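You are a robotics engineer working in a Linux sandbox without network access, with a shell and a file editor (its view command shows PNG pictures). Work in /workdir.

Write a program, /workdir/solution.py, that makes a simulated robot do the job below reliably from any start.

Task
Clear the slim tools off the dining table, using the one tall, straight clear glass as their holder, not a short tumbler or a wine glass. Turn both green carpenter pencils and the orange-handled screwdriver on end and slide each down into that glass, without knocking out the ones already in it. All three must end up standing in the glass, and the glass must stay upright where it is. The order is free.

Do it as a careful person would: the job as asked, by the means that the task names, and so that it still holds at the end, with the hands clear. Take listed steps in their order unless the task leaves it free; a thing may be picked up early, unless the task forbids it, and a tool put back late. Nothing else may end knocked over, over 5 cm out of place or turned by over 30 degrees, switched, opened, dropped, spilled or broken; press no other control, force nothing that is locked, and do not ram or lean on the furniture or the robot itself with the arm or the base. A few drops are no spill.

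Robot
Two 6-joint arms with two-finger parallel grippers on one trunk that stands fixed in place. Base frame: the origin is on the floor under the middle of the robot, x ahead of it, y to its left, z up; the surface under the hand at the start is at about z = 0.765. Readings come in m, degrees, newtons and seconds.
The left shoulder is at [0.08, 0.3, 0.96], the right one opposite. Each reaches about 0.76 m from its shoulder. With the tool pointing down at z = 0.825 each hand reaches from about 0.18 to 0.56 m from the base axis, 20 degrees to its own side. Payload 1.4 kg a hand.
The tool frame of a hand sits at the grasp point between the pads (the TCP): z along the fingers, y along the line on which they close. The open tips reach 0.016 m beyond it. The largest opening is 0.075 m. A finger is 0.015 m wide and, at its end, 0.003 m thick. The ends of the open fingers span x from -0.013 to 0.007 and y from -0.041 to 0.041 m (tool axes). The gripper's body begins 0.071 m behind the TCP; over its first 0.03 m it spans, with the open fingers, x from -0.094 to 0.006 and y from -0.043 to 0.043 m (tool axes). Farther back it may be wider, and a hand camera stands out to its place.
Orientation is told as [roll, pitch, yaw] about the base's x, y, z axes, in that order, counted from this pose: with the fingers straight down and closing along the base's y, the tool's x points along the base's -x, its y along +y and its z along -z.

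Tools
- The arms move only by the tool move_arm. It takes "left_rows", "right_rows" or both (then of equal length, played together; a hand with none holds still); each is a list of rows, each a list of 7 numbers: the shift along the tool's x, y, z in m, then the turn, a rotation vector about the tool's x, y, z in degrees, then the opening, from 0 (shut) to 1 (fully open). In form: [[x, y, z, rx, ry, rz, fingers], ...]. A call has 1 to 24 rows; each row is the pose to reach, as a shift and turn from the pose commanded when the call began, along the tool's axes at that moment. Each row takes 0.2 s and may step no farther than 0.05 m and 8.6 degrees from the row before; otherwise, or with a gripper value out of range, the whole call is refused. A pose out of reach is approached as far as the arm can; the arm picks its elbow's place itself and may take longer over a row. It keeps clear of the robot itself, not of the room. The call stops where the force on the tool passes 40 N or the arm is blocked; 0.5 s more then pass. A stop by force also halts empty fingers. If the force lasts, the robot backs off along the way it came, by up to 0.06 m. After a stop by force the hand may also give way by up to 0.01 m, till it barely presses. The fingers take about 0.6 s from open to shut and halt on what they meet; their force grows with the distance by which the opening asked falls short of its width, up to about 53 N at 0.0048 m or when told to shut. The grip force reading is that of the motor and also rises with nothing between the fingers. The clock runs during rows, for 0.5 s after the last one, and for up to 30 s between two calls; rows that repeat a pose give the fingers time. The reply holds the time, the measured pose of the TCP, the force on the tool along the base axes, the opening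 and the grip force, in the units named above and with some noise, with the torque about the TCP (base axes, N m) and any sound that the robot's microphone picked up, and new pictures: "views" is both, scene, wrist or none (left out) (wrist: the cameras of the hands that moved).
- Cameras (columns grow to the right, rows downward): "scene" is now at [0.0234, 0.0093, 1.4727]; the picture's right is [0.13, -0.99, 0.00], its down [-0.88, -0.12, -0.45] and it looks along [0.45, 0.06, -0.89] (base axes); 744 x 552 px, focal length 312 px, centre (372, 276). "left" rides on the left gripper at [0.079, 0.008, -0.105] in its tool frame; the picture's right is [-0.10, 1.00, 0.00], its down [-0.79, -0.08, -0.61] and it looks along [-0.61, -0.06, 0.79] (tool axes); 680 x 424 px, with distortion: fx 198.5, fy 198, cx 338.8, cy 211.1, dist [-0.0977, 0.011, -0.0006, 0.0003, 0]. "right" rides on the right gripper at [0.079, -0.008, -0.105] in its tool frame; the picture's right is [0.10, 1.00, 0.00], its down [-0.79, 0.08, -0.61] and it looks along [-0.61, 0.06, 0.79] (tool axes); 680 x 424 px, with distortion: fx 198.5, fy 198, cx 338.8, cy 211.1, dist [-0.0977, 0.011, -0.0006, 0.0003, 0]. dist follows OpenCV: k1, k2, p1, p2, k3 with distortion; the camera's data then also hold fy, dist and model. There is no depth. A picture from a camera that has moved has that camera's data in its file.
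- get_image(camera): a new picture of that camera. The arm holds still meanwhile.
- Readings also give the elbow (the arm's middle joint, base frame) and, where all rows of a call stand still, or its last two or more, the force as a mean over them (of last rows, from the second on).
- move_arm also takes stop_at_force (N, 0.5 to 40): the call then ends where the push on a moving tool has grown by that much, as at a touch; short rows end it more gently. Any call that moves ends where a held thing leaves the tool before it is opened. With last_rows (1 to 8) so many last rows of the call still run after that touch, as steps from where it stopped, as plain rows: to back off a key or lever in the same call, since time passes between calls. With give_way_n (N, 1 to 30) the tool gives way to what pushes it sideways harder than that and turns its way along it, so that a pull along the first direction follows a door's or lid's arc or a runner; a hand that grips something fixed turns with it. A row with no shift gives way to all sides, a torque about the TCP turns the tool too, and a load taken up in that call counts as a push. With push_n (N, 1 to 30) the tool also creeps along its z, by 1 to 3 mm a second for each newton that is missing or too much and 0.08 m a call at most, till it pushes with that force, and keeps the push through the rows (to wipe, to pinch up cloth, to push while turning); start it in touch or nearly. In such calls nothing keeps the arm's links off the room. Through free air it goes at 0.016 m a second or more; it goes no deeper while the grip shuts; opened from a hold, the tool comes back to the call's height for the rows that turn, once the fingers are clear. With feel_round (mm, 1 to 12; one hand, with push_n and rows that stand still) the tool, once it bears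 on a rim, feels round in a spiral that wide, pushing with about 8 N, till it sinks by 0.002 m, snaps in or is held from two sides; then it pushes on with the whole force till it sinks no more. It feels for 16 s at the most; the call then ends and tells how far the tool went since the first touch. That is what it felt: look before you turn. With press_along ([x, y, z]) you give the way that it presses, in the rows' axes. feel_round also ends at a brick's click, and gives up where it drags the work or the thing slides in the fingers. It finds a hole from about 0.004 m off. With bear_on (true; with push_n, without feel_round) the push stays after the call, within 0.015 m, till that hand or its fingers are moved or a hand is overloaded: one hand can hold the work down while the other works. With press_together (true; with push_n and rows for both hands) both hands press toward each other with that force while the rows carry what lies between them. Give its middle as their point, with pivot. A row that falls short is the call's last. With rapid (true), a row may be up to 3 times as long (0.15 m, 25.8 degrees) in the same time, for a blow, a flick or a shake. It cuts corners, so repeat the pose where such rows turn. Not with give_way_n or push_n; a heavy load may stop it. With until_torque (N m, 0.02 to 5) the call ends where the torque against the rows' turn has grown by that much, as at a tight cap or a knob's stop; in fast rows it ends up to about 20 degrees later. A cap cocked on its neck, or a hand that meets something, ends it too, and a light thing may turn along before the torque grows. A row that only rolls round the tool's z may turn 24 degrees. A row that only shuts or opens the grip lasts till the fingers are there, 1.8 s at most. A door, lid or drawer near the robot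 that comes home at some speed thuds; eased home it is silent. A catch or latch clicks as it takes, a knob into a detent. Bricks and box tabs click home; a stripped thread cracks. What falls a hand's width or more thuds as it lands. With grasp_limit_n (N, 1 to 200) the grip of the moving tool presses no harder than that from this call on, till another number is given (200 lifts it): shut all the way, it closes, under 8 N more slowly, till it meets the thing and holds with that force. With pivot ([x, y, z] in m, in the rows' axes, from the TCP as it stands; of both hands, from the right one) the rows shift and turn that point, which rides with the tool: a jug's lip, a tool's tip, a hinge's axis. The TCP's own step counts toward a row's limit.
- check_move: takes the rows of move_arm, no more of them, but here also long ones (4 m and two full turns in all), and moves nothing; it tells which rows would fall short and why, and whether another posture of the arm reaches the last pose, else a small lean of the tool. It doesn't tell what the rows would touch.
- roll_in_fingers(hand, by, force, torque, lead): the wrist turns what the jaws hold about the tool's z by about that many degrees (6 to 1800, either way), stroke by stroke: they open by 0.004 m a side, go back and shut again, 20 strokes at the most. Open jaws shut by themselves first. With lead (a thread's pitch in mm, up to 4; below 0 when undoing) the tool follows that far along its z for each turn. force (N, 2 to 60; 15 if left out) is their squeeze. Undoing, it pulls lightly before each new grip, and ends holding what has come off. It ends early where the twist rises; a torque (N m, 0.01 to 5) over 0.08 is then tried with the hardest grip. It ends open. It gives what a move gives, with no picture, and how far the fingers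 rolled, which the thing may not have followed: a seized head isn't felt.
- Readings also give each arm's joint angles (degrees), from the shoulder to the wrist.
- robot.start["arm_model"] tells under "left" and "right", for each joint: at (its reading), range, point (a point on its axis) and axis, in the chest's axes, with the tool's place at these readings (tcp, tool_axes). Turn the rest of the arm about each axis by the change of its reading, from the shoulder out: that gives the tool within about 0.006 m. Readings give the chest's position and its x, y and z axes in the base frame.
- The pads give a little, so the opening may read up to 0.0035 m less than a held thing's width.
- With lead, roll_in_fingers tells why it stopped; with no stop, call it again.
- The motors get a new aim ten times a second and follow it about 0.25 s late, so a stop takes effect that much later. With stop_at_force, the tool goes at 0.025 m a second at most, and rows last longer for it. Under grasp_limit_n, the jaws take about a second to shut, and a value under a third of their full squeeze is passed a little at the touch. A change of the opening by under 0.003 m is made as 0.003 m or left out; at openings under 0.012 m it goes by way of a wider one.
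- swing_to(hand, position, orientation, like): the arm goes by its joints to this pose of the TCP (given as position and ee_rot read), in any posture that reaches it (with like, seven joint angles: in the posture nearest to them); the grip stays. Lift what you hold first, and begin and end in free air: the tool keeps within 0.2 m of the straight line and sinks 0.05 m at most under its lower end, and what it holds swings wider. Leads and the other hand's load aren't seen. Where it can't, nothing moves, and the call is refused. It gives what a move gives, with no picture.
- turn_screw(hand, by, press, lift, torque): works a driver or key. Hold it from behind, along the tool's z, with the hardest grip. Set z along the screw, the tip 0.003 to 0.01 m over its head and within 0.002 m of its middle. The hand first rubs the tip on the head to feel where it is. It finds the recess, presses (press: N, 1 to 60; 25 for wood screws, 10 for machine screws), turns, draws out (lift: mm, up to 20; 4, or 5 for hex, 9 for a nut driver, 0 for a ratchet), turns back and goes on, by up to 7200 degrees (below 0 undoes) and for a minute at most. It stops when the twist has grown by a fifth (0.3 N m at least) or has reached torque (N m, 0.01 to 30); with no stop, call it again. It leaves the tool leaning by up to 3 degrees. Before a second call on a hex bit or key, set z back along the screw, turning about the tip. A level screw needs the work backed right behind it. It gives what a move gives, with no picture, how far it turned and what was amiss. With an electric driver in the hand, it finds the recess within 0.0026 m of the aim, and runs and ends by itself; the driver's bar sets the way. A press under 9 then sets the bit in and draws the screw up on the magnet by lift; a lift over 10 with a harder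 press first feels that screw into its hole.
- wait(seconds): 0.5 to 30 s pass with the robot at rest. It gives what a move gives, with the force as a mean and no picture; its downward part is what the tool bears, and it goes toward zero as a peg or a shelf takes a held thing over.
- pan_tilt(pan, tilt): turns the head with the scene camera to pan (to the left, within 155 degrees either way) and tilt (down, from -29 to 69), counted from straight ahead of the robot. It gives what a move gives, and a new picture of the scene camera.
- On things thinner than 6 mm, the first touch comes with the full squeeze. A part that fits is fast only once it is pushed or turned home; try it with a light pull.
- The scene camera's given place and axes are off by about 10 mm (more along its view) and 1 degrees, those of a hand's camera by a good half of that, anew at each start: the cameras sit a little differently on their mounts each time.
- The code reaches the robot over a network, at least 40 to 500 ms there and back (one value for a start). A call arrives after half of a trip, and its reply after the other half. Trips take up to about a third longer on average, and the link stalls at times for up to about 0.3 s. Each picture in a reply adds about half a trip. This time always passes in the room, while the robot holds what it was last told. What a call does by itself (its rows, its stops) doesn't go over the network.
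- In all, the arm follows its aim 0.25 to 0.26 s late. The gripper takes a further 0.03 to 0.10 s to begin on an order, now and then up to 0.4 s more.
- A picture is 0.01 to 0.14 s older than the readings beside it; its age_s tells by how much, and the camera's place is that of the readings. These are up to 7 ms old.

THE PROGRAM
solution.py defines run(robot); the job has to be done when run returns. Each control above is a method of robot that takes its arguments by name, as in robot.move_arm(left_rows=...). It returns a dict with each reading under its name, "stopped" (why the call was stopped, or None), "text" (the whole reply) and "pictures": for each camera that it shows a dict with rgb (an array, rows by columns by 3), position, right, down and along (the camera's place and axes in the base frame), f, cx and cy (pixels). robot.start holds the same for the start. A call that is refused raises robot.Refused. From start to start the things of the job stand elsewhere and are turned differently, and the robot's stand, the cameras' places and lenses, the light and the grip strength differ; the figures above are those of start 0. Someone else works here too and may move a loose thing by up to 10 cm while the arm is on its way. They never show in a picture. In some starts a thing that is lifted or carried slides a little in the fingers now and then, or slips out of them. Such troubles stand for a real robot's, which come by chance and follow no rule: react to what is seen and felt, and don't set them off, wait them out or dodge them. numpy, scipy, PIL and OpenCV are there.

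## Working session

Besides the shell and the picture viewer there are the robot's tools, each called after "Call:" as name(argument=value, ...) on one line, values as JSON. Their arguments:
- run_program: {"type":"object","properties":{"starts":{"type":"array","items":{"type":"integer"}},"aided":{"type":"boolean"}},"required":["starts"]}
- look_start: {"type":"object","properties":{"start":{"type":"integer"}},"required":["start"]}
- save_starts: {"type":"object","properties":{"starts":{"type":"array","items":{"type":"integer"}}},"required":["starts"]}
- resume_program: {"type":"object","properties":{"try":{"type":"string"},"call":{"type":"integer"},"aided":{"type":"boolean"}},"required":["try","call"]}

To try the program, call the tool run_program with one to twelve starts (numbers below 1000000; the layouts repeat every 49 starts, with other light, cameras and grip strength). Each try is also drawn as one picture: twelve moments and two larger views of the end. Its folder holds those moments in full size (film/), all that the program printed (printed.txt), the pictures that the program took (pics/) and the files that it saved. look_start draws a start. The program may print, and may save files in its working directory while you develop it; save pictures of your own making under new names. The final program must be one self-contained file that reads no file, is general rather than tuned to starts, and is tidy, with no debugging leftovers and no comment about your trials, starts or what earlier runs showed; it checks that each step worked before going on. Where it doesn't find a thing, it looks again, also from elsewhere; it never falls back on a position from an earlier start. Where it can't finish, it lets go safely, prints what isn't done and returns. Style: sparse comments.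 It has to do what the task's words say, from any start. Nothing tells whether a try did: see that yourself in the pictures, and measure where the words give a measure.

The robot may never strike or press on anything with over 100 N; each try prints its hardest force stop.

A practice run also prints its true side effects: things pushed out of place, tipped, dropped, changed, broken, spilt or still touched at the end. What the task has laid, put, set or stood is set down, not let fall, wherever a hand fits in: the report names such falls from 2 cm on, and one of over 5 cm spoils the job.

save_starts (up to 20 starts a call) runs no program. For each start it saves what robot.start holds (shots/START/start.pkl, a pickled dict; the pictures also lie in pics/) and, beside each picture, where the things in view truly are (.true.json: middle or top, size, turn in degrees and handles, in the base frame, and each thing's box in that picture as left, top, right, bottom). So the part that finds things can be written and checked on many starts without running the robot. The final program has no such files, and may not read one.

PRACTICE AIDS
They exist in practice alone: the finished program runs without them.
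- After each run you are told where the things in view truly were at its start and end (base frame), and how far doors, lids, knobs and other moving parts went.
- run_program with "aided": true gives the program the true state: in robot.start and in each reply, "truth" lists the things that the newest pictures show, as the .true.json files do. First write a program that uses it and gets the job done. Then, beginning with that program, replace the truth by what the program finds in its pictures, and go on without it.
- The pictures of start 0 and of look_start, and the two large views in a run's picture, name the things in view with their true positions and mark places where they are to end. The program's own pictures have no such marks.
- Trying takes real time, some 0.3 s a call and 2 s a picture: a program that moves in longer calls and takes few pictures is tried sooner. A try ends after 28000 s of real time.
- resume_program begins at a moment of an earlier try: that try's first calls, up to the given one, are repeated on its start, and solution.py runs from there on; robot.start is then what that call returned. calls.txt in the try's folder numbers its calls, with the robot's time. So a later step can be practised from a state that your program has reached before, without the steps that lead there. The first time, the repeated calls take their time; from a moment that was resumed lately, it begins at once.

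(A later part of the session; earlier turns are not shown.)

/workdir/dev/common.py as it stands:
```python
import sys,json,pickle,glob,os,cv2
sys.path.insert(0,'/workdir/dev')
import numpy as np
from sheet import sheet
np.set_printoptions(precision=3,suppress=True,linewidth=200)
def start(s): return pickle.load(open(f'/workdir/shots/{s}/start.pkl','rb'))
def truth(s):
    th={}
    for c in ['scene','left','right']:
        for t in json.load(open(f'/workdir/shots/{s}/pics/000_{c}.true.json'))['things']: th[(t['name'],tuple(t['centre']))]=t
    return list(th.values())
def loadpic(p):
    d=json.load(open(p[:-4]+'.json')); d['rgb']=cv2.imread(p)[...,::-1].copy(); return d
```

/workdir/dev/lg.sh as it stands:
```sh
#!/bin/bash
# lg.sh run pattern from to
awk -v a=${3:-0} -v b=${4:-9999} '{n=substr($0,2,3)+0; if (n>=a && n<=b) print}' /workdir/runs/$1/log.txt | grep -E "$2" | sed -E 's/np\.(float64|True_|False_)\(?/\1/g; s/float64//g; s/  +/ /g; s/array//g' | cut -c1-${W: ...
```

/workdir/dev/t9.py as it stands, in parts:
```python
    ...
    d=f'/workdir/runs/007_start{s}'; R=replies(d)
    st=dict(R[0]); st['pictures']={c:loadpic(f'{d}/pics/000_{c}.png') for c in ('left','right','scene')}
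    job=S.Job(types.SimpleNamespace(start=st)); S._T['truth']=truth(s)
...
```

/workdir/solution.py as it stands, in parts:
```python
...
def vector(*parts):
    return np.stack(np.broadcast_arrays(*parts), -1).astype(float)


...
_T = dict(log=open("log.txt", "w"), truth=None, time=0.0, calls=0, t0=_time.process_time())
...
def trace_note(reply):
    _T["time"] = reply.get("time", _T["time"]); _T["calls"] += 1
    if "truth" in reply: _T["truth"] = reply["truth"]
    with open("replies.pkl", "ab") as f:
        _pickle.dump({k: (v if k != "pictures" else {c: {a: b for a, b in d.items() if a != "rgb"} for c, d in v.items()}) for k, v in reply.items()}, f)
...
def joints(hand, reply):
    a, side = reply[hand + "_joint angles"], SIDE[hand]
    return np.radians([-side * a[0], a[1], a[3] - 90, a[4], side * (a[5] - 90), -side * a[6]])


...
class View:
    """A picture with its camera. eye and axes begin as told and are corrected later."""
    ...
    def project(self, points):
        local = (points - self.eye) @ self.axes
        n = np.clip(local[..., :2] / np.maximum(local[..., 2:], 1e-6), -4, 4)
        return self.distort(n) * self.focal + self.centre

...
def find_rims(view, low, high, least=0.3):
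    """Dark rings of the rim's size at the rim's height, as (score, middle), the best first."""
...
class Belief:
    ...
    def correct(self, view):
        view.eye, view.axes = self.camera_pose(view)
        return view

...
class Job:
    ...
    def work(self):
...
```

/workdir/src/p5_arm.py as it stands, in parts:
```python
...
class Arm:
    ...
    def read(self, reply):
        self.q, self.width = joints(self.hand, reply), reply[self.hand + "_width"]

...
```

Call:
run_program(starts=[11,13,14,15,16,17,18,19,20,21], aided=true)

```text
start 11: the program ran to its end; ended at 612 s after 277 calls; force stops 0; side effects: none; picture: runs/013_start11/film.png
truly, at the start (base frame, m): carpenter pencil middle [0.426, -0.043, 0.768], turned -18.0 degrees; tall glass middle [0.497, 0.224, 0.84], turned 164.0 degrees; carpenter pencil middle [0.52, -0.166, 0.768], turned 85.0 degrees; cross screwdriver middle [0.429, 0.314, 0.78], turned -179.0 degrees; vegetable oil bottle middle [0.6, -0.586, 0.905], turned 101.0 degrees; lid middle [0.6, -0.586, 1.036], turned 101.0 degrees; elderflower bottle middle [0.6, -0.674, 0.918], turned 109.0 degrees; blue-rimmed plate middle [0.785, 0.1, 0.786], turned 89.0 degrees; blue-rimmed plate middle [0.784, 0.1, 0.78], turned 91.0 degrees
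truly, at the end (base frame, m): carpenter pencil middle [0.485, 0.212, 0.848], turned 71.0 degrees; tall glass middle [0.497, 0.224, 0.84], turned 164.0 degrees; carpenter pencil middle [0.503, 0.217, 0.847], turned 140.0 degrees; cross screwdriver middle [0.489, 0.229, 0.877], turned 16.0 degrees
Setback: the pencil cannot be brought to the glass as it is held
Setback: the pencil cannot be brought to the glass as it is held
Setback: the pencil cannot be brought to the glass as it is held
Setback: the pencil did not slide down
Setback: the pencil did not slide down
Setback: the pencil did not slide down
Not done: 1 pencil not in the glass

start 13: the program ran to its end; ended at 1387 s after 661 calls; force stops 0; side effects: none; picture: runs/013_start13/film.png
truly, at the start (base frame, m): carpenter pencil middle [0.321, -0.239, 0.768], turned -7.0 degrees; tall glass middle [0.459, -0.191, 0.84], turned 176.0 degrees; carpenter pencil middle [0.361, -0.41, 0.768], turned -164.0 degrees; cross screwdriver middle [0.265, 0.177, 0.78], turned 130.0 degrees; vegetable oil bottle middle [0.55, -0.536, 0.905], turned 101.0 degrees; lid middle [0.55, -0.536, 1.036], turned 101.0 degrees; elderflower bottle middle [0.55, -0.624, 0.918], turned 109.0 degrees; blue-rimmed plate middle [0.735, 0.15, 0.786], turned 89.0 degrees; blue-rimmed plate middle [0.734, 0.15, 0.78], turned 91.0 degrees; blue-rimmed plate middle [0.734, 0.151, 0.773], turned 91.0 degrees; lid middle [0.55, -0.624, 1.06], turned 109.0 degrees; bottle tray middle [0.55, -0.67, 0.775], turned 90.0 degrees; condiment bottle middle [0.55, -0.712, 0.885], turned 85.0 degrees; wine glass middle [0.788, -0.517, 0.852], turned 93.0 degrees
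truly, at the end (base frame, m): carpenter pencil middle [0.561, -0.16, 0.771], turned 89.0 degrees; tall glass middle [0.459, -0.191, 0.84], turned 176.0 degrees; carpenter pencil middle [0.401, -0.274, 0.771], turned 135.0 degrees; cross screwdriver middle [0.265, 0.177, 0.78], turned 130.0 degrees
Setback: the tall glass was not found
Setback: no place to look from
Setback: the pencil is not in line with the glass
Setback: no place to look from
Setback: no place to look from
Setback: no place to look from
Setback: the pencil is no longer where it was
Setback: the pencil is no longer where it was
solution.py:253: RuntimeWarning: overflow encountered in multiply
  r2 = x * x + y * y
solution.py:254: RuntimeWarning: invalid value encountered in multiply
  gain = 1 + r2 * (k1 + r2 * (k2 + r2 * k3))
solution.py:255: RuntimeWarning: overflow encountered in multiply
  return vector(x * gain + 2 * p1 * x * y + p2 * (r2 + 2 * x * x),
solution.py:256: RuntimeWarning: overflow encountered in multiply
  y * gain + p1 * (r2 + 2 * y * y) + 2 * p2 * x * y)
solution.py:254: RuntimeWarning: overflow encountered in multiply
  gain = 1 + r2 * (k1 + r2 * (k2 + r2 * k3))
Setback: the pencil is not in line with the glass
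Setback: the right hand cannot reach there
Not done: 1 screwdriver not in the glass

start 14: the program ran to its end; ended at 637 s after 259 calls; force stops 0; side effects: none; picture: runs/013_start14/film.png
truly, at the start (base frame, m): carpenter pencil middle [0.434, -0.166, 0.768], turned 63.0 degrees; tall glass middle [0.402, 0.09, 0.84], turned -131.0 degrees; carpenter pencil middle [0.396, -0.375, 0.768], turned 139.0 degrees; cross screwdriver middle [0.38, 0.189, 0.78], turned 12.0 degrees; vegetable oil bottle middle [0.6, -0.536, 0.905], turned 101.0 degrees; lid middle [0.6, -0.536, 1.036], turned 101.0 degrees; elderflower bottle middle [0.6, -0.624, 0.918], turned 109.0 degrees; lid middle [0.6, -0.624, 1.06], turned 109.0 degrees; blue-rimmed plate middle [0.785, 0.15, 0.786], turned 89.0 degrees; blue-rimmed plate middle [0.784, 0.15, 0.78], turned 91.0 degrees; blue-rimmed plate middle [0.784, 0.151, 0.773], turned 91.0 degrees; bottle tray middle [0.6, -0.67, 0.775], turned 90.0 degrees
truly, at the end (base frame, m): carpenter pencil middle [0.402, 0.1, 0.847], turned -81.0 degrees; tall glass middle [0.401, 0.09, 0.84], turned -133.0 degrees; carpenter pencil middle [0.392, 0.096, 0.847], turned -77.0 degrees; cross screwdriver middle [0.409, 0.09, 0.878], turned -147.0 degrees
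Setback: the screwdriver did not slide down
All three stand in the glass.

start 15: the program ran to its end; ended at 335 s after 148 calls; force stops 0; side effects: none; picture: runs/013_start15/film.png
truly, at the start (base frame, m): carpenter pencil middle [0.41, -0.112, 0.768], turned -176.0 degrees; tall glass middle [0.426, -0.005, 0.84], turned 28.0 degrees; carpenter pencil middle [0.423, -0.373, 0.768], turned -155.0 degrees; cross screwdriver middle [0.343, 0.236, 0.78], turned 78.0 degrees; vegetable oil bottle middle [0.55, -0.486, 0.905], turned 101.0 degrees; elderflower bottle middle [0.55, -0.574, 0.918], turned 109.0 degrees; lid middle [0.55, -0.574, 1.06], turned 109.0 degrees; blue-rimmed plate middle [0.735, 0.2, 0.786], turned 89.0 degrees; blue-rimmed plate middle [0.734, 0.2, 0.78], turned 91.0 degrees; blue-rimmed plate middle [0.734, 0.201, 0.773], turned 91.0 degrees; bottle tray middle [0.55, -0.62, 0.775], turned 90.0 degrees; condiment bottle middle [0.55, -0.662, 0.885], turned 85.0 degrees; wine glass middle [0.788, -0.467, 0.852], turned 93.0 degrees
truly, at the end (base frame, m): carpenter pencil middle [0.428, 0.007, 0.847], turned -92.0 degrees; tall glass middle [0.426, -0.005, 0.84], turned 27.0 degrees; carpenter pencil middle [0.429, -0.001, 0.847], turned -119.0 degrees; cross screwdriver middle [0.42, -0.009, 0.877], turned 1.0 degrees
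All three stand in the glass.

start 16: the program ran to its end; ended at 329 s after 156 calls; force stops 0; side effects: none; picture: runs/013_start16/film.png
truly, at the start (base frame, m): carpenter pencil middle [0.307, -0.076, 0.768], turned 93.0 degrees; tall glass middle [0.436, 0.12, 0.84], turned 0.0 degrees; carpenter pencil middle [0.297, -0.263, 0.768], turned 27.0 degrees; cross screwdriver middle [0.462, 0.275, 0.78], turned -159.0 degrees; vegetable oil bottle middle [0.6, -0.586, 0.905], turned 101.0 degrees; lid middle [0.6, -0.586, 1.036], turned 101.0 degrees; elderflower bottle middle [0.6, -0.674, 0.918], turned 109.0 degrees
truly, at the end (base frame, m): tall glass middle [0.436, 0.12, 0.84], turned 0.0 degrees; cross screwdriver middle [0.427, 0.117, 0.877], turned -46.0 degrees
All three stand in the glass.

start 17: the program ran to its end; ended at 1453 s after 595 calls; force stops 0; side effects: none; picture: runs/013_start17/film.png
truly, at the start (base frame, m): carpenter pencil middle [0.323, -0.011, 0.768], turned 65.0 degrees; tall glass middle [0.551, -0.037, 0.84], turned -82.0 degrees; carpenter pencil middle [0.289, -0.199, 0.768], turned 149.0 degrees; cross screwdriver middle [0.404, 0.155, 0.78], turned 43.0 degrees; vegetable oil bottle middle [0.6, -0.536, 0.905], turned 101.0 degrees; lid middle [0.6, -0.536, 1.036], turned 101.0 degrees; elderflower bottle middle [0.6, -0.624, 0.918], turned 109.0 degrees; lid middle [0.6, -0.624, 1.06], turned 109.0 degrees; blue-rimmed plate middle [0.785, 0.15, 0.786], turned 89.0 degrees; blue-rimmed plate middle [0.784, 0.15, 0.78], turned 91.0 degrees; blue-rimmed plate middle [0.784, 0.151, 0.773], turned 91.0 degrees; bottle tray middle [0.6, -0.67, 0.775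], turned 90.0 degrees
truly, at the end (base frame, m): carpenter pencil middle [0.313, -0.071, 0.768], turned 66.0 degrees; tall glass middle [0.551, -0.037, 0.84], turned -82.0 degrees; carpenter pencil middle [0.365, -0.239, 0.768], turned 136.0 degrees; cross screwdriver middle [0.404, 0.155, 0.78], turned 43.0 degrees
Setback: the tall glass was not found
Setback: the pencil is no longer where it was
Not done: 2 pencil and 1 screwdriver not in the glass

start 18: the program ran to its end; ended at 425 s after 220 calls; force stops 0; side effects: none; picture: runs/013_start18/film.png
truly, at the start (base frame, m): carpenter pencil middle [0.565, -0.283, 0.768], turned -180.0 degrees; tall glass middle [0.534, -0.174, 0.84], turned -91.0 degrees; carpenter pencil middle [0.539, -0.321, 0.768], turned -1.0 degrees; cross screwdriver middle [0.558, 0.288, 0.78], turned 107.0 degrees; vegetable oil bottle middle [0.6, -0.586, 0.905], turned 101.0 degrees; lid middle [0.6, -0.586, 1.036], turned 101.0 degrees; elderflower bottle middle [0.6, -0.674, 0.918], turned 109.0 degrees
truly, at the end (base frame, m): tall glass middle [0.534, -0.174, 0.84], turned -91.0 degrees; carpenter pencil middle [0.545, -0.16, 0.848], turned -128.0 degrees; cross screwdriver middle [0.525, -0.171, 0.879], turned 25.0 degrees
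Setback: the screwdriver is not in line with the glass
Setback: the screwdriver did not slide down
All three stand in the glass.

start 19: the program ran to its end; ended at 530 s after 239 calls; force stops 0; side effects: none; picture: runs/013_start19/film.png
truly, at the start (base frame, m): carpenter pencil middle [0.316, -0.134, 0.768], turned 98.0 degrees; tall glass middle [0.583, 0.093, 0.84], turned 13.0 degrees; carpenter pencil middle [0.416, -0.322, 0.768], turned 109.0 degrees; cross screwdriver middle [0.368, 0.296, 0.78], turned 6.0 degrees; vegetable oil bottle middle [0.6, -0.536, 0.905], turned 101.0 degrees; lid middle [0.6, -0.536, 1.036], turned 101.0 degrees; elderflower bottle middle [0.6, -0.624, 0.918], turned 109.0 degrees; lid middle [0.6, -0.624, 1.06], turned 109.0 degrees; blue-rimmed plate middle [0.785, 0.15, 0.786], turned 89.0 degrees; blue-rimmed plate middle [0.784, 0.15, 0.78], turned 91.0 degrees; blue-rimmed plate middle [0.784, 0.151, 0.773], turned 91.0 degrees; bottle tray middle [0.6, -0.67, 0.775], turned 90.0 degrees
truly, at the end (base frame, m): carpenter pencil middle [0.577, 0.091, 0.846], turned 27.0 degrees; tall glass middle [0.583, 0.093, 0.84], turned 13.0 degrees; carpenter pencil middle [0.585, 0.08, 0.847], turned 25.0 degrees; cross screwdriver middle [0.58, 0.102, 0.878], turned 67.0 degrees
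Setback: the pencil did not slide down
Setback: the screwdriver did not slide down
Setback: the screwdriver did not slide down
All three stand in the glass.

start 20: the program ran to its end; ended at 487 s after 255 calls; force stops 0; side effects: none; picture: runs/013_start20/film.png
truly, at the start (base frame, m): carpenter pencil middle [0.516, -0.239, 0.768], turned 120.0 degrees; tall glass middle [0.486, -0.085, 0.84], turned -154.0 degrees; carpenter pencil middle [0.38, -0.511, 0.768], turned -169.0 degrees; cross screwdriver middle [0.31, 0.048, 0.78], turned 69.0 degrees; vegetable oil bottle middle [0.6, -0.586, 0.905], turned 101.0 degrees; lid middle [0.6, -0.586, 1.036], turned 101.0 degrees; elderflower bottle middle [0.6, -0.674, 0.918], turned 109.0 degrees; blue-rimmed plate middle [0.785, 0.1, 0.786], turned 89.0 degrees; blue-rimmed plate middle [0.784, 0.1, 0.78], turned 91.0 degrees; blue-rimmed plate middle [0.784, 0.101, 0.773], turned 91.0 degrees
truly, at the end (base frame, m): carpenter pencil middle [0.491, -0.075, 0.847], turned -115.0 degrees; tall glass middle [0.486, -0.085, 0.84], turned -154.0 degrees; carpenter pencil middle [0.498, -0.087, 0.847], turned -122.0 degrees; cross screwdriver middle [0.479, -0.078, 0.878], turned -91.0 degrees
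Setback: the pencil is not in line with the glass
Setback: the pencil is not in line with the glass
Setback: the pencil is not in line with the glass
Setback: the screwdriver did not slide down
Setback: the screwdriver did not slide down
All three stand in the glass.

start 21: the program ran to its end; ended at 287 s after 166 calls; force stops 0; side effects: none; picture: runs/013_start21/film.png
truly, at the start (base frame, m): carpenter pencil middle [0.461, -0.082, 0.768], turned -70.0 degrees; tall glass middle [0.39, 0.091, 0.84], turned -10.0 degrees; carpenter pencil middle [0.362, -0.164, 0.768], turned 55.0 degrees; cross screwdriver middle [0.347, 0.231, 0.78], turned 179.0 degrees; vegetable oil bottle middle [0.55, -0.536, 0.905], turned 101.0 degrees; elderflower bottle middle [0.55, -0.624, 0.918], turned 109.0 degrees; blue-rimmed plate middle [0.735, 0.15, 0.786], turned 89.0 degrees; blue-rimmed plate middle [0.734, 0.15, 0.78], turned 91.0 degrees; blue-rimmed plate middle [0.734, 0.151, 0.773], turned 91.0 degrees; lid middle [0.55, -0.624, 1.06], turned 109.0 degrees; bottle tray middle [0.55, -0.67, 0.775], turned 90.0 degrees; condiment bottle middle [0.55, -0.712, 0.885], turned 85.0 degrees; wine glass middle [0.788, -0.517, 0.852], turned 93.0 degrees
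truly, at the end (base frame, m): carpenter pencil middle [0.392, 0.083, 0.848], turned -116.0 degrees; tall glass middle [0.39, 0.091, 0.84], turned -10.0 degrees; carpenter pencil middle [0.395, 0.077, 0.848], turned -79.0 degrees; cross screwdriver middle [0.395, 0.099, 0.879], turned 106.0 degrees
Setback: the pencil is not in line with the glass
All three stand in the glass.
```

```bash
cd /workdir && dev/lg.sh 013_start13 "SETB|rim|look|GLASS|fingertip" 0 40 | head -70; echo; dev/lg.sh 013_start17 "SETB|rim|look|GLASS|fingertip" 0 50 | head -70; ls runs/013_start17/pics | head -20; ls runs/013_start17/
```

```text
[ 6 16.5] look scene {'pencil 2', 'screwdriver 3', 'pencil 1'} | pencil 1: [-6. 1.] 1d | pencil 2: [-12. 3.] 1d | screwdriver 3: [-7. -3.] -1d
[ 6 16.5] look scene {'pencil 2', 'screwdriver 3', 'pencil 1'} | pencil 1: [1. 0.] 1d | pencil 2: [-4. 2.] 0d | screwdriver 3: [-0. -5.] 0d
[ 6 16.5] look scene {'pencil 2', 'screwdriver 3', 'pencil 1'} | pencil 1: [2. 0.] 1d | pencil 2: [-4. 2.] 1d | screwdriver 3: [-0. -5.] 0d
[ 6 16.5] fingertip 1 0.5844
[ 6 16.5] fingertip -1 0.0706
[ 6 16.5] look right {'pencil 2', 'pencil 1'} | pencil 1: [3. 3.] 1d | pencil 2: [-2. 5.] 1d | screwdriver 3: [-2. -3.] 0d
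[ 6 16.5] fingertip 1 0.6011
[ 6 16.5] fingertip -1 0.9207
[ 6 16.5] look left {'screwdriver 3'} | pencil 1: [3. 4.] 1d | pencil 2: [-1. 6.] 1d | screwdriver 3: [-3. -2.] 1d
[ 6 16.5] rim scene 0.6677 [-0. -0. 0.] 0.0
[ 9 29.0] fingertip 1 0.6432
[ 9 29.0] fingertip -1 0.5374
[ 9 29.0] look right {'pencil 2'} | pencil 1: [3. 3.] 1d | pencil 2: [-1. 5.] 1d | screwdriver 3: [-2. -3.] 1d | glass [-3. 5.]
[ 9 29.0] rim scene 0.6738 [-0. -0. 0.] 0.0
[ 9 29.0] rim scene 0.6573 [ -2.5 -85. 0. ] 0.7199
[ 9 29.0] rim scene 0.6866 [-1.3 82.5 0. ] 0.6777
[ 11 37.6] fingertip 1 0.2809
[ 11 37.6] fingertip -1 381.0023
[ 11 37.6] look right set() | pencil 1: [3. 3.] 1d | pencil 2: [-1. 5.] 1d | screwdriver 3: [-2. -3.] 1d | glass [314. 12.]
[ 11 37.6] SETBACK the tall glass was not found
[ 15 49.2] rim scene 0.6477 [-0. -0. 0.] 0.0
[ 15 49.2] look scene {'pencil 1', 'pencil 2', 'screwdriver 3', 'glass'} | pencil 1: [3. 3.] 1d | pencil 2: [-1. 5.] 1d | screwdriver 3: [-2. -3.] 1d | glass [314. 11.]
[ 15 49.2] rim scene 0.6479 [ 6.2 80. 0. ] 590.8365
[ 15 49.2] rim scene 0.6141 [ 83.7 -85. 0. ] 642.6336
[ 15 49.2] rim scene 0.6027 [ 1.2 -6.3 0. ] 3.6586
[ 15 49.2] look scene {'pencil 1', 'pencil 2', 'screwdriver 3', 'glass'} | pencil 1: [3. 3.] 1d | pencil 2: [-1. 5.] 1d | screwdriver 3: [-3. -3.] 1d | glass [316. 10.]
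[ 15 49.2] rim scene 0.7685 [ -1.3 -76.3 0. ] 603.1412
[ 15 49.2] rim scene 0.7551 [-3.8 6.2 0. ] 3.8408
[ 15 49.2] look scene {'pencil 1', 'pencil 2', 'screwdriver 3', 'glass'} | pencil 1: [2. 3.] 1d | pencil 2: [-2. 5.] 1d | screwdriver 3: [-4. -3.] 1d | glass [316. 11.]
[ 18 62.8] fingertip 1 0.1061
[ 18 62.8] fingertip -1 0.0029
[ 18 62.8] look right {'pencil 2', 'screwdriver 3', 'pencil 1'} | pencil 1: [2. 1.] 0d | pencil 2: [-3. 2.] 1d | screwdriver 3: [-9. 3.] 14d | glass [317. 7.]
[ 21 70.8] fingertip 1 0.2907
[ 21 70.8] fingertip -1 0.0869
[ 21 70.8] look right set() | pencil 1: [2. 1.] 0d | pencil 2: [-3. 2.] 1d | screwdriver 3: [-9. 3.] 14d | glass [317. 7.]
[ 23 80.0] look right {'pencil 2', 'pencil 1'} | pencil 1: [2. 1.] 1d | pencil 2: [-3. 3.] 1d | screwdriver 3: [-9. 3.] 14d | glass [316. 7.]
[ 25 81.8] look right {'pencil 2', 'pencil 1'} | pencil 1: [2. 1.] 1d | pencil 2: [-3. 3.] 1d | screwdriver 3: [-9. 3.] 14d | glass [316. 7.]
[ 32 90.5] rim scene 0.6221 [ 3.7 86.2 0. ] 1142.4074
[ 32 90.5] rim scene 0.6094 [ 2.5 -82.5 0. ] 961.0059
[ 32 90.5] rim scene 0.5888 [ 1.2 -0. 0. ] 0.0895
[ 32 90.5] look both (True, True) | pencil 2: [-3. 3.] 1d | screwdriver 3: [-9. 2.] 14d | glass [316. 7.]

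[ 6 17.3] look scene {'pencil 2', 'pencil 1', 'screwdriver 3'} | pencil 1: [20. 13.] 0d | pencil 2: [23. 12.] 0d | screwdriver 3: [23. 9.] -0d
[ 6 17.3] look scene {'pencil 2', 'pencil 1', 'screwdriver 3'} | pencil 1: [-5. 2.] 0d | pencil 2: [-3. 3.] 0d | screwdriver 3: [-4. 0.] -0d
[ 6 17.3] look scene {'pencil 2', 'pencil 1', 'screwdriver 3'} | pencil 1: [-5. 1.] 0d | pencil 2: [-2. 2.] 1d | screwdriver 3: [-4. 0.] -0d
[ 6 17.3] fingertip 1 0.7377
[ 6 17.3] fingertip -1 0.4405
[ 6 17.3] look right {'pencil 2', 'pencil 1', 'screwdriver 3'} | pencil 1: [-5. 2.] 0d | pencil 2: [-3. 3.] 1d | screwdriver 3: [-4. 1.] 1d
[ 6 17.3] fingertip 1 2.3095
[ 6 17.3] fingertip -1 0.6258
[ 6 17.3] look left {'pencil 2', 'screwdriver 3'} | pencil 1: [-5. 2.] 0d | pencil 2: [-3. 4.] 1d | screwdriver 3: [-6. 2.] 2d
[ 6 17.3] rim scene 0.8358 [-0. 0. 0.] 0.0
[ 9 30.1] fingertip 1 1.8308
[ 9 30.1] fingertip -1 0.5142
[ 9 30.1] look right {'pencil 2'} | pencil 1: [-5. 2.] 0d | pencil 2: [-3. 4.] 1d | screwdriver 3: [-6. 2.] 2d | glass [-8. 2.]
[ 9 30.1] rim scene 0.6235 [-0. -0. 0.] 0.0
[ 9 30.1] rim scene 0.6255 [ 2.5 87.5 0. ] 0.7635
[ 9 30.1] rim scene 0.5724 [-2.5 83.7 0. ] 0.6993
[ 9 30.1] SETBACK the tall glass was not found
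[ 14 49.8] rim scene 0.5666 [ 2.5 87.5 0. ] 662.5063
[ 14 49.8] rim scene 0.5497 [ 2.5 -82.5 0. ] 564.9029
[ 14 49.8] rim scene 0.5117 [-0. 1.2 0. ] 0.1376
[ 14 49.8] look scene {'pencil 2', 'glass', 'pencil 1', 'screwdriver 3'} | pencil 1: [-5. 2.] 0d | pencil 2: [-3. 3.] 1d | screwdriver 3: [-5. 1.] 2d | glass [ 271. -149.
[ 14 49.8] rim scene 0.5243 [-0. 83.7 0. ] 601.2795
[ 14 49.8] rim scene 0.4933 [83.7 -0. 0. ] 140.1131
[ 14 49.8] rim scene 0.4721 [-1.3 -3.8 0. ] 1.5191
[ 14 49.8] look scene {'pencil 2', 'glass', 'pencil 1', 'screwdriver 3'} | pencil 1: [-5. 2.] 0d | pencil 2: [-3. 3.] 0d | screwdriver 3: [-5. 1.] 1d | glass [ 273. -151.
[ 14 49.8] rim scene 0.6627 [-3.8 3.7 0. ] 1.2931
[ 14 49.8] look scene {'pencil 2', 'glass', 'pencil 1', 'screwdriver 3'} | pencil 1: [-5. 2.] 0d | pencil 2: [-3. 3.] 0d | screwdriver 3: [-5. 1.] 1d | glass [ 273. -150.
[ 17 63.2] fingertip 1 0.1676
[ 17 63.2] look right {'pencil 2', 'pencil 1', 'screwdriver 3'} | pencil 1: [-7. 2.] 0d | pencil 2: [-5. 2.] 0d | screwdriver 3: [-6. -1.] 1d | glass [ 269. -152.]
[ 17 63.2] no look no place to look from
[ 20 75.2] look right {'screwdriver 3'} | pencil 1: [-7. 2.] 0d | pencil 2: [ 6. 62.] -1d | screwdriver 3: [-5. -1.] 1d | glass [ 269. -152.]
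[ 20 75.2] SETBACK the pencil is no longer where it was
[ 25 90.2] rim scene 0.5397 [ 1.2 -0. 0. ] 0.0774
[ 25 90.2] look scene {'pencil 2', 'glass', 'pencil 1', 'screwdriver 3'} | pencil 1: [-7. 2.] 0d | pencil 2: [-5. 2.] 0d | screwdriver 3: [-5. -0.] 1d | glass [ 270. -152
[ 25 90.2] rim scene 0.6043 [-0. 85. 0.] 923.0862
[ 25 90.2] rim scene 0.5342 [78.7 82.5 0. ] 1262.08
[ 25 90.2] rim scene 0.4756 [-1.3 -2.5 0. ] 1.0078
[ 25 90.2] look scene {'pencil 2', 'glass', 'pencil 1', 'screwdriver 3'} | pencil 1: [-6. 2.] 0d | pencil 2: [-5. 2.] 0d | screwdriver 3: [-5. -0.] 1d | glass [ 271. -153
[ 25 90.2] rim scene 0.6354 [-2.5 2.5 0. ] 0.7857
[ 25 90.2] look scene {'pencil 2', 'glass', 'pencil 1', 'screwdriver 3'} | pencil 1: [-6. 1.] 0d | pencil 2: [-4. 2.] 0d | screwdriver 3: [-5. -0.] 1d | glass [ 271. -153
[ 27 101.0] rim scene 0.5697 [ 1.2 85. 0. ] 1043.2268
[ 27 101.0] rim scene 0.5087 [80. 83.7 0. ] 1441.7086
[ 27 101.0] rim scene 0.4553 [-1.3 -2.5 0. ] 1.1061
[ 27 101.0] look scene {'pencil 2', 'glass', 'pencil 1', 'screwdriver 3'} | pencil 1: [-6. 1.] 0d | pencil 2: [-4. 2.] 0d | screwdriver 3: [-5. -0.] 0d | glass [ 272. -15
[ 28 101.0] fingertip 1 0.0449
[ 28 101.0] fingertip -1 0.1189
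[ 28 101.0] look right set() | pencil 1: [-6. 1.] 0d | pencil 2: [-4. 2.] 0d | screwdriver 3: [-5. -0.] 0d | glass [ 272. -153.]
[ 30 107.3] look right {'pencil 2', 'pencil 1'} | pencil 1: [-7. 1.] 0d | pencil 2: [-5. 1.] 0d | screwdriver 3: [-5. -1.] 0d | glass [ 271. -153.]
[ 32 109.7] look right {'pencil 2', 'pencil 1'} | pencil 1: [-7. 1.] 0d | pencil 2: [-5. 1.] 0d | screwdriver 3: [-5. -1.] 0d | glass [ 270. -154.]
[ 40 120.7] rim scene 0.5267 [81.2 83.7 0. ] 1505.8837
[ 40 120.7] rim scene 0.5258 [ 2.5 86.2 0. ] 1121.2593
[ 40 120.7] rim scene 0.4216 [ 83.7 -82.5 0. ] 959.4077
[ 40 120.7] rim scene 0.4078 [-1.3 -2.5 0. ] 1.1427
[ 40 120.7] look both (True, True) | pencil 2: [-5. 1.] 0d | screwdriver 3: [-5. -1.] 0d | glass [ 270. -154.]
000_left.json
000_left.png
000_right.json
000_right.png
000_scene.json
000_scene.png
005_scene.json
005_scene.png
006_scene.json
006_scene.png
007_scene.json
007_scene.png
011_right.json
011_right.png
015_scene.json
015_scene.png
016_scene.json
016_scene.png
017_scene.json
017_scene.png
calls.txt
film
film.png
log.txt
pics
printed.txt
replies.pkl
room_006.png
room_009.png
room_014.png
room_017.png
room_025.png
room_051.png
room_077.png
room_103.png
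room_129.png
room_156.png
room_182.png
room_207.png
room_233.png
room_259.png
room_285.png
room_311.png
room_337.png
room_364.png
room_391.png
room_417.png
room_442.png
room_468.png
room_494.png
room_520.png
room_547.png
room_573.png
solution.py
```

```bash
cd /workdir && python3 -c "
import cv2,numpy as np
a=cv2.imread('runs/013_start17/pics/011_right.png');b=cv2.imread(sorted(__import__('glob').glob('runs/013_start13/pics/01*_right.png'))[0])
cv2.imwrite('dev/a.png',np.vstack([a,b]))
"; ls runs/013_start13/pics | head -24
```

```text
000_left.json
000_left.png
000_right.json
000_right.png
000_scene.json
000_scene.png
005_scene.json
005_scene.png
006_scene.json
006_scene.png
007_scene.json
007_scene.png
011_right.json
011_right.png
014_right.json
014_right.png
017_scene.json
017_scene.png
018_scene.json
018_scene.png
019_scene.json
019_scene.png
023_right.json
023_right.png
```

View /workdir/dev/a.png

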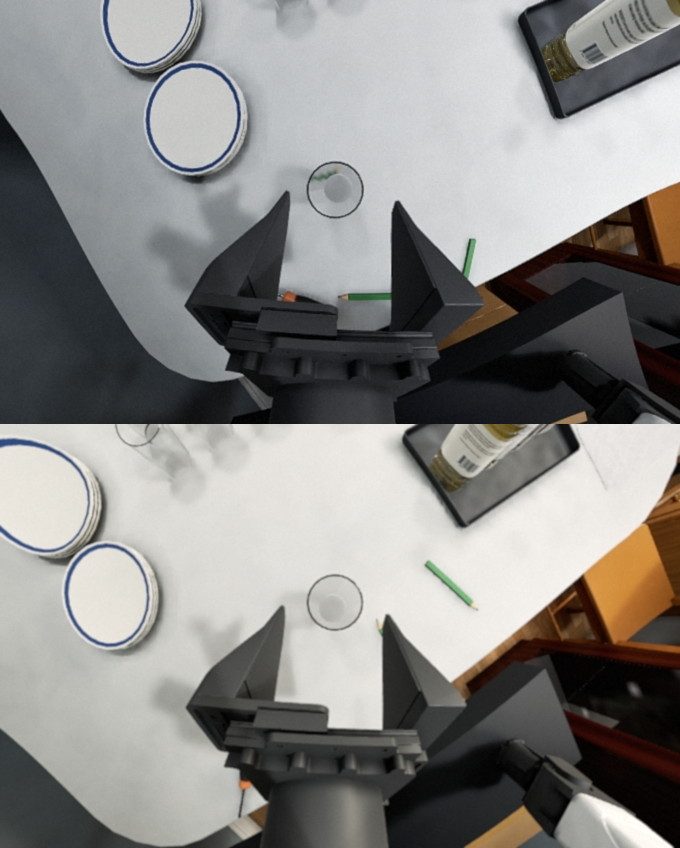

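```bash
cd /workdir && ls dev && cat dev/tops.py | head -40; head -14 runs/013_start17/calls.txt | cut -c1-150
```

```text
a.png
b.png
build.py
common.py
crops.py
exp1.py
exp1_body.py
exp2.py
exp3.py
exp4.py
exp5.py
fit1.py
k0.py
kin.py
lg.sh
list.py
obs.pkl
sheet.py
t1.py
t10.py
t11.py
t12.py
t2.py
t3.py
t4.py
t5.py
t6.py
t7.py
t8.py
t9.py
tops.py
trace.py
vis.py
# crops of the top views with the fitted pencils, for runs given
import os,sys,re; os.chdir('/tmp'); sys.path.insert(0,'/workdir'); sys.path.insert(0,'/workdir/dev')
from common import *
import solution as S, time, types
S._T['log']=open(os.devnull,'w')
def picname(d,call):
    # map trace call number -> picture file, by counting picture replies
    R=[]
    with open(d+'/replies.pkl','rb') as f:
        while True:
            try: R.append(pickle.load(f))
            except EOFError: break
    files=sorted(p for p in glob.glob(d+'/pics/*.png') if not os.path.basename(p).startswith('000'))
    n=sum(1 for r in R[1:call] if r.get('pictures'))
    return files[n-1]
if __name__=='__main__':
  ims=[]
  for run in sys.argv[1:]:
    d='/workdir/runs/'+run
    calls=sorted({int(l[1:4]) for l in open(d+'/log.txt') if ' standing ' in l})
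    for k0,c in enumerate(calls):
        p=picname(d,c); cam=p[:-4].split('_')[-1]
        pic=loadpic(p); v=S.View({'pictures':{cam:pic}},cam,{})
        c0=S.Plane(v,S.RIM*S.UP,S.UP).points(v.eye[None,:0].sum()+np.array([339.,180.]))
        best=None
        for dz in np.arange(-0.02,0.021,0.005):
            v.eye=v.told[0]+dz*S.UP
            r=S.find_rims(v,c0-0.1,c0+0.1)
            if r and (best is None or r[0][0]>best[0]): best=(r[0][0],r[0][1],dz)
        if best is None: print('no rim',p); continue
        v.eye=v.told[0]+best[2]*S.UP; g=best[1]*(1,1,0)
        f=S.find_standing(v,g,2); f=[np.array(e) for e in f]
        im=cv2.imread(p); k=4; im=cv2.resize(im,None,fx=k,fy=k,interpolation=cv2.INTER_CUBIC)
        for e in f:
            a,b=(v.project(g+e)+0.5)*k
            cv2.line(im,tuple(a.astype(int)),tuple(b.astype(int)),(0,0,255),1); cv2.circle(im,tuple(b.astype(int)),4,(255,0,0),1)
        x,y=(v.project(best[1])*k).astype(int); im=im[y-140:y+140,x-140:x+140].copy()
        cv2.putText(im,f'{run[4:]} {os.path.basename(p)[:3]} n={len(f)}',(2,14),0,0.5,(0,255,255),1); ims.append(im)
  sheet(ims,'/workdir/dev/a.png',6,1.0)
1 5.5 s move_arm
2 10.9 s move_arm
3 12.7 s pan_tilt
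4 15.3 s pan_tilt
5 17.3 s pan_tilt
6 25.7 s move_arm
7 30.1 s move_arm
8 30.5 s get_image
9 38.9 s move_arm
10 43.4 s move_arm
11 45.2 s pan_tilt
12 47.7 s pan_tilt
13 49.8 s pan_tilt
14 58.8 s move_arm
```

```bash
cd /workdir && cat > dev/replay.py <<'E'
# replay a run's recorded replies through a solution; stop when trace call number `upto` has been served and the next is asked
import os,sys,glob,pickle,importlib.util,numpy as np,cv2
os.makedirs('/tmp/rp',exist_ok=True); os.chdir('/tmp/rp')
class Stop(BaseException): pass
def load(path):
    spec=importlib.util.spec_from_file_location('sol',path); m=importlib.util.module_from_spec(spec); spec.loader.exec_module(m); return m
def replies(run):
    d='/workdir/runs/'+run; R=[]
    with open(d+'/replies.pkl','rb') as f:
        while True:
            try: R.append(pickle.load(f))
            except EOFError: break
    files=sorted(p for p in glob.glob(d+'/pics/*.png') if not os.path.basename(p).startswith('000'))
    k=0
    for i,r in enumerate(R):
        for c,p in (r.get('pictures') or {}).items():
            if i==0: p['file']=f'{d}/pics/000_{c}.png'
            else: p['file']=files[k]; k+=1; assert c in p['file'],(c,p['file'])
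    return R
def fill(r):
    for p in (r.get('pictures') or {}).values():
        if 'rgb' not in p: p['rgb']=cv2.imread(p['file'])[...,::-1].copy()
    return r
class Robot:
    class Refused(Exception): pass
    def __init__(s,R,upto): s.R,s.n,s.upto=R,1,upto; s.start=fill(R[0])
    def _next(s,**k):
        if s.n>=s.upto or s.n>=len(s.R): raise Stop
        s.n+=1; return fill(s.R[s.n-1])
    move_arm=get_image=pan_tilt=wait=_next
def replay(run,upto,path=None,log=False):
    S=load(path or f'/workdir/runs/{run}/solution.py'); R=replies(run); rob=Robot(R,upto)
    S._T['log']=sys.stdout if log else open(os.devnull,'w'); S.trace_room=lambda j:None
    if os.path.exists('replies.pkl'): os.remove('replies.pkl')
    S.trace_note(rob.start); job=S.Job(rob)
    try: job.work()
    except Stop: pass
    return S,job,R
def view(S,job,R,call):
    r=fill(R[call-1]); cam=list(r['pictures'])[0]
    import types
    arms={h:types.SimpleNamespace(q=S.joints(h,r),width=r[h+'_width']) for h in S.SIDE}
    return job.belief.correct(S.View(r,cam,arms))
E
cat > dev/t13.py <<'E'
import sys; sys.path.insert(0,'/workdir/dev')
from replay import *
for run in ('013_start17','013_start13'):
    S,job,R=replay(run,8)
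    v=view(S,job,R,9); rim=S.vector(*job.belief['glass'],S.RIM)
    print(run,rim,v.eye,v.project(rim))
    e=v.eye.copy()
    for dz in np.arange(-0.04,0.041,0.01):
        v.eye=e+dz*S.UP
        print(round(dz,3),[(round(float(s),2),((a-rim)*1000).round(0)) for s,a in S.find_rims(v,rim-0.125,rim+0.125,0.1)[:2]])
E
python3 dev/t13.py
```

```text
Traceback (most recent call last):
  File "/workdir/dev/t13.py", line 5, in <module>
    v=view(S,job,R,9); rim=S.vector(*job.belief['glass'],S.RIM)
  File "/workdir/dev/replay.py", line 42, in view
    arms={h:types.SimpleNamespace(q=S.joints(h,r),width=r[h+'_width']) for h in S.SIDE}
                                    ~~~~~~~~^^^^^
  File "/workdir/runs/013_start17/solution.py", line 146, in joints
    a, side = reply[hand + "_joint angles"], SIDE[hand]
              ~~~~~^^^^^^^^^^^^^^^^^^^^^^^^
KeyError: 'left_joint angles'
```

```bash
cd /workdir && python3 - <<'E'
p='dev/replay.py'; s=open(p).read()
s=s.replace("""    arms={h:types.SimpleNamespace(q=S.joints(h,r),width=r[h+'_width']) for h in S.SIDE}
""","""    m=[x for x in R[:call] if 'left_joint angles' in x][-1]
    arms={h:types.SimpleNamespace(q=S.joints(h,m),width=m[h+'_width']) for h in S.SIDE}
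""")
open(p,'w').write(s)
E
python3 dev/t13.py
```

```text
013_start17 [ 0.5438 -0.035   0.915 ] [ 0.5492 -0.0436  1.1245] [336.0573 189.307 ]
-0.04 [(0.15, array([106., 103.,   0.])), (0.15, array([124.,  75.,   0.]))]
-0.03 [(0.14, array([ 96., 106.,   0.])), (0.14, array([119., 113.,   0.]))]
-0.02 [(0.13, array([115.,  81.,   0.])), (0.13, array([ 99., 111.,   0.]))]
-0.01 [(0.14, array([ 2., -2.,  0.])), (0.13, array([105., 121.,   0.]))]
0.0 [(0.15, array([2., 1., 0.])), (0.15, array([47.,  1.,  0.]))]
0.01 [(0.9, array([-0.,  3.,  0.])), (0.14, array([49.,  3.,  0.]))]
0.02 [(0.85, array([-0.,  3.,  0.])), (0.12, array([50.,  3.,  0.]))]
0.03 [(0.24, array([-0.,  6.,  0.])), (0.11, array([50.,  4.,  0.]))]
0.04 [(0.19, array([2., 1., 0.]))]
013_start13 [ 0.4563 -0.185   0.915 ] [ 0.4539 -0.1802  1.1327] [332.1209 180.9231]
-0.04 [(0.12, array([ 5., -9.,  0.]))]
-0.03 [(0.13, array([ 5., -8.,  0.]))]
-0.02 [(0.15, array([ 5., -6.,  0.]))]
-0.01 [(0.13, array([ 4., -6.,  0.]))]
0.0 [(0.26, array([-1., -3.,  0.]))]
0.01 [(0.98, array([ 1., -4.,  0.]))]
0.02 [(0.74, array([ 1., -5.,  0.]))]
0.03 [(0.19, array([-1., -8.,  0.]))]
0.04 [(0.17, array([ 4., -1.,  0.]))]
```

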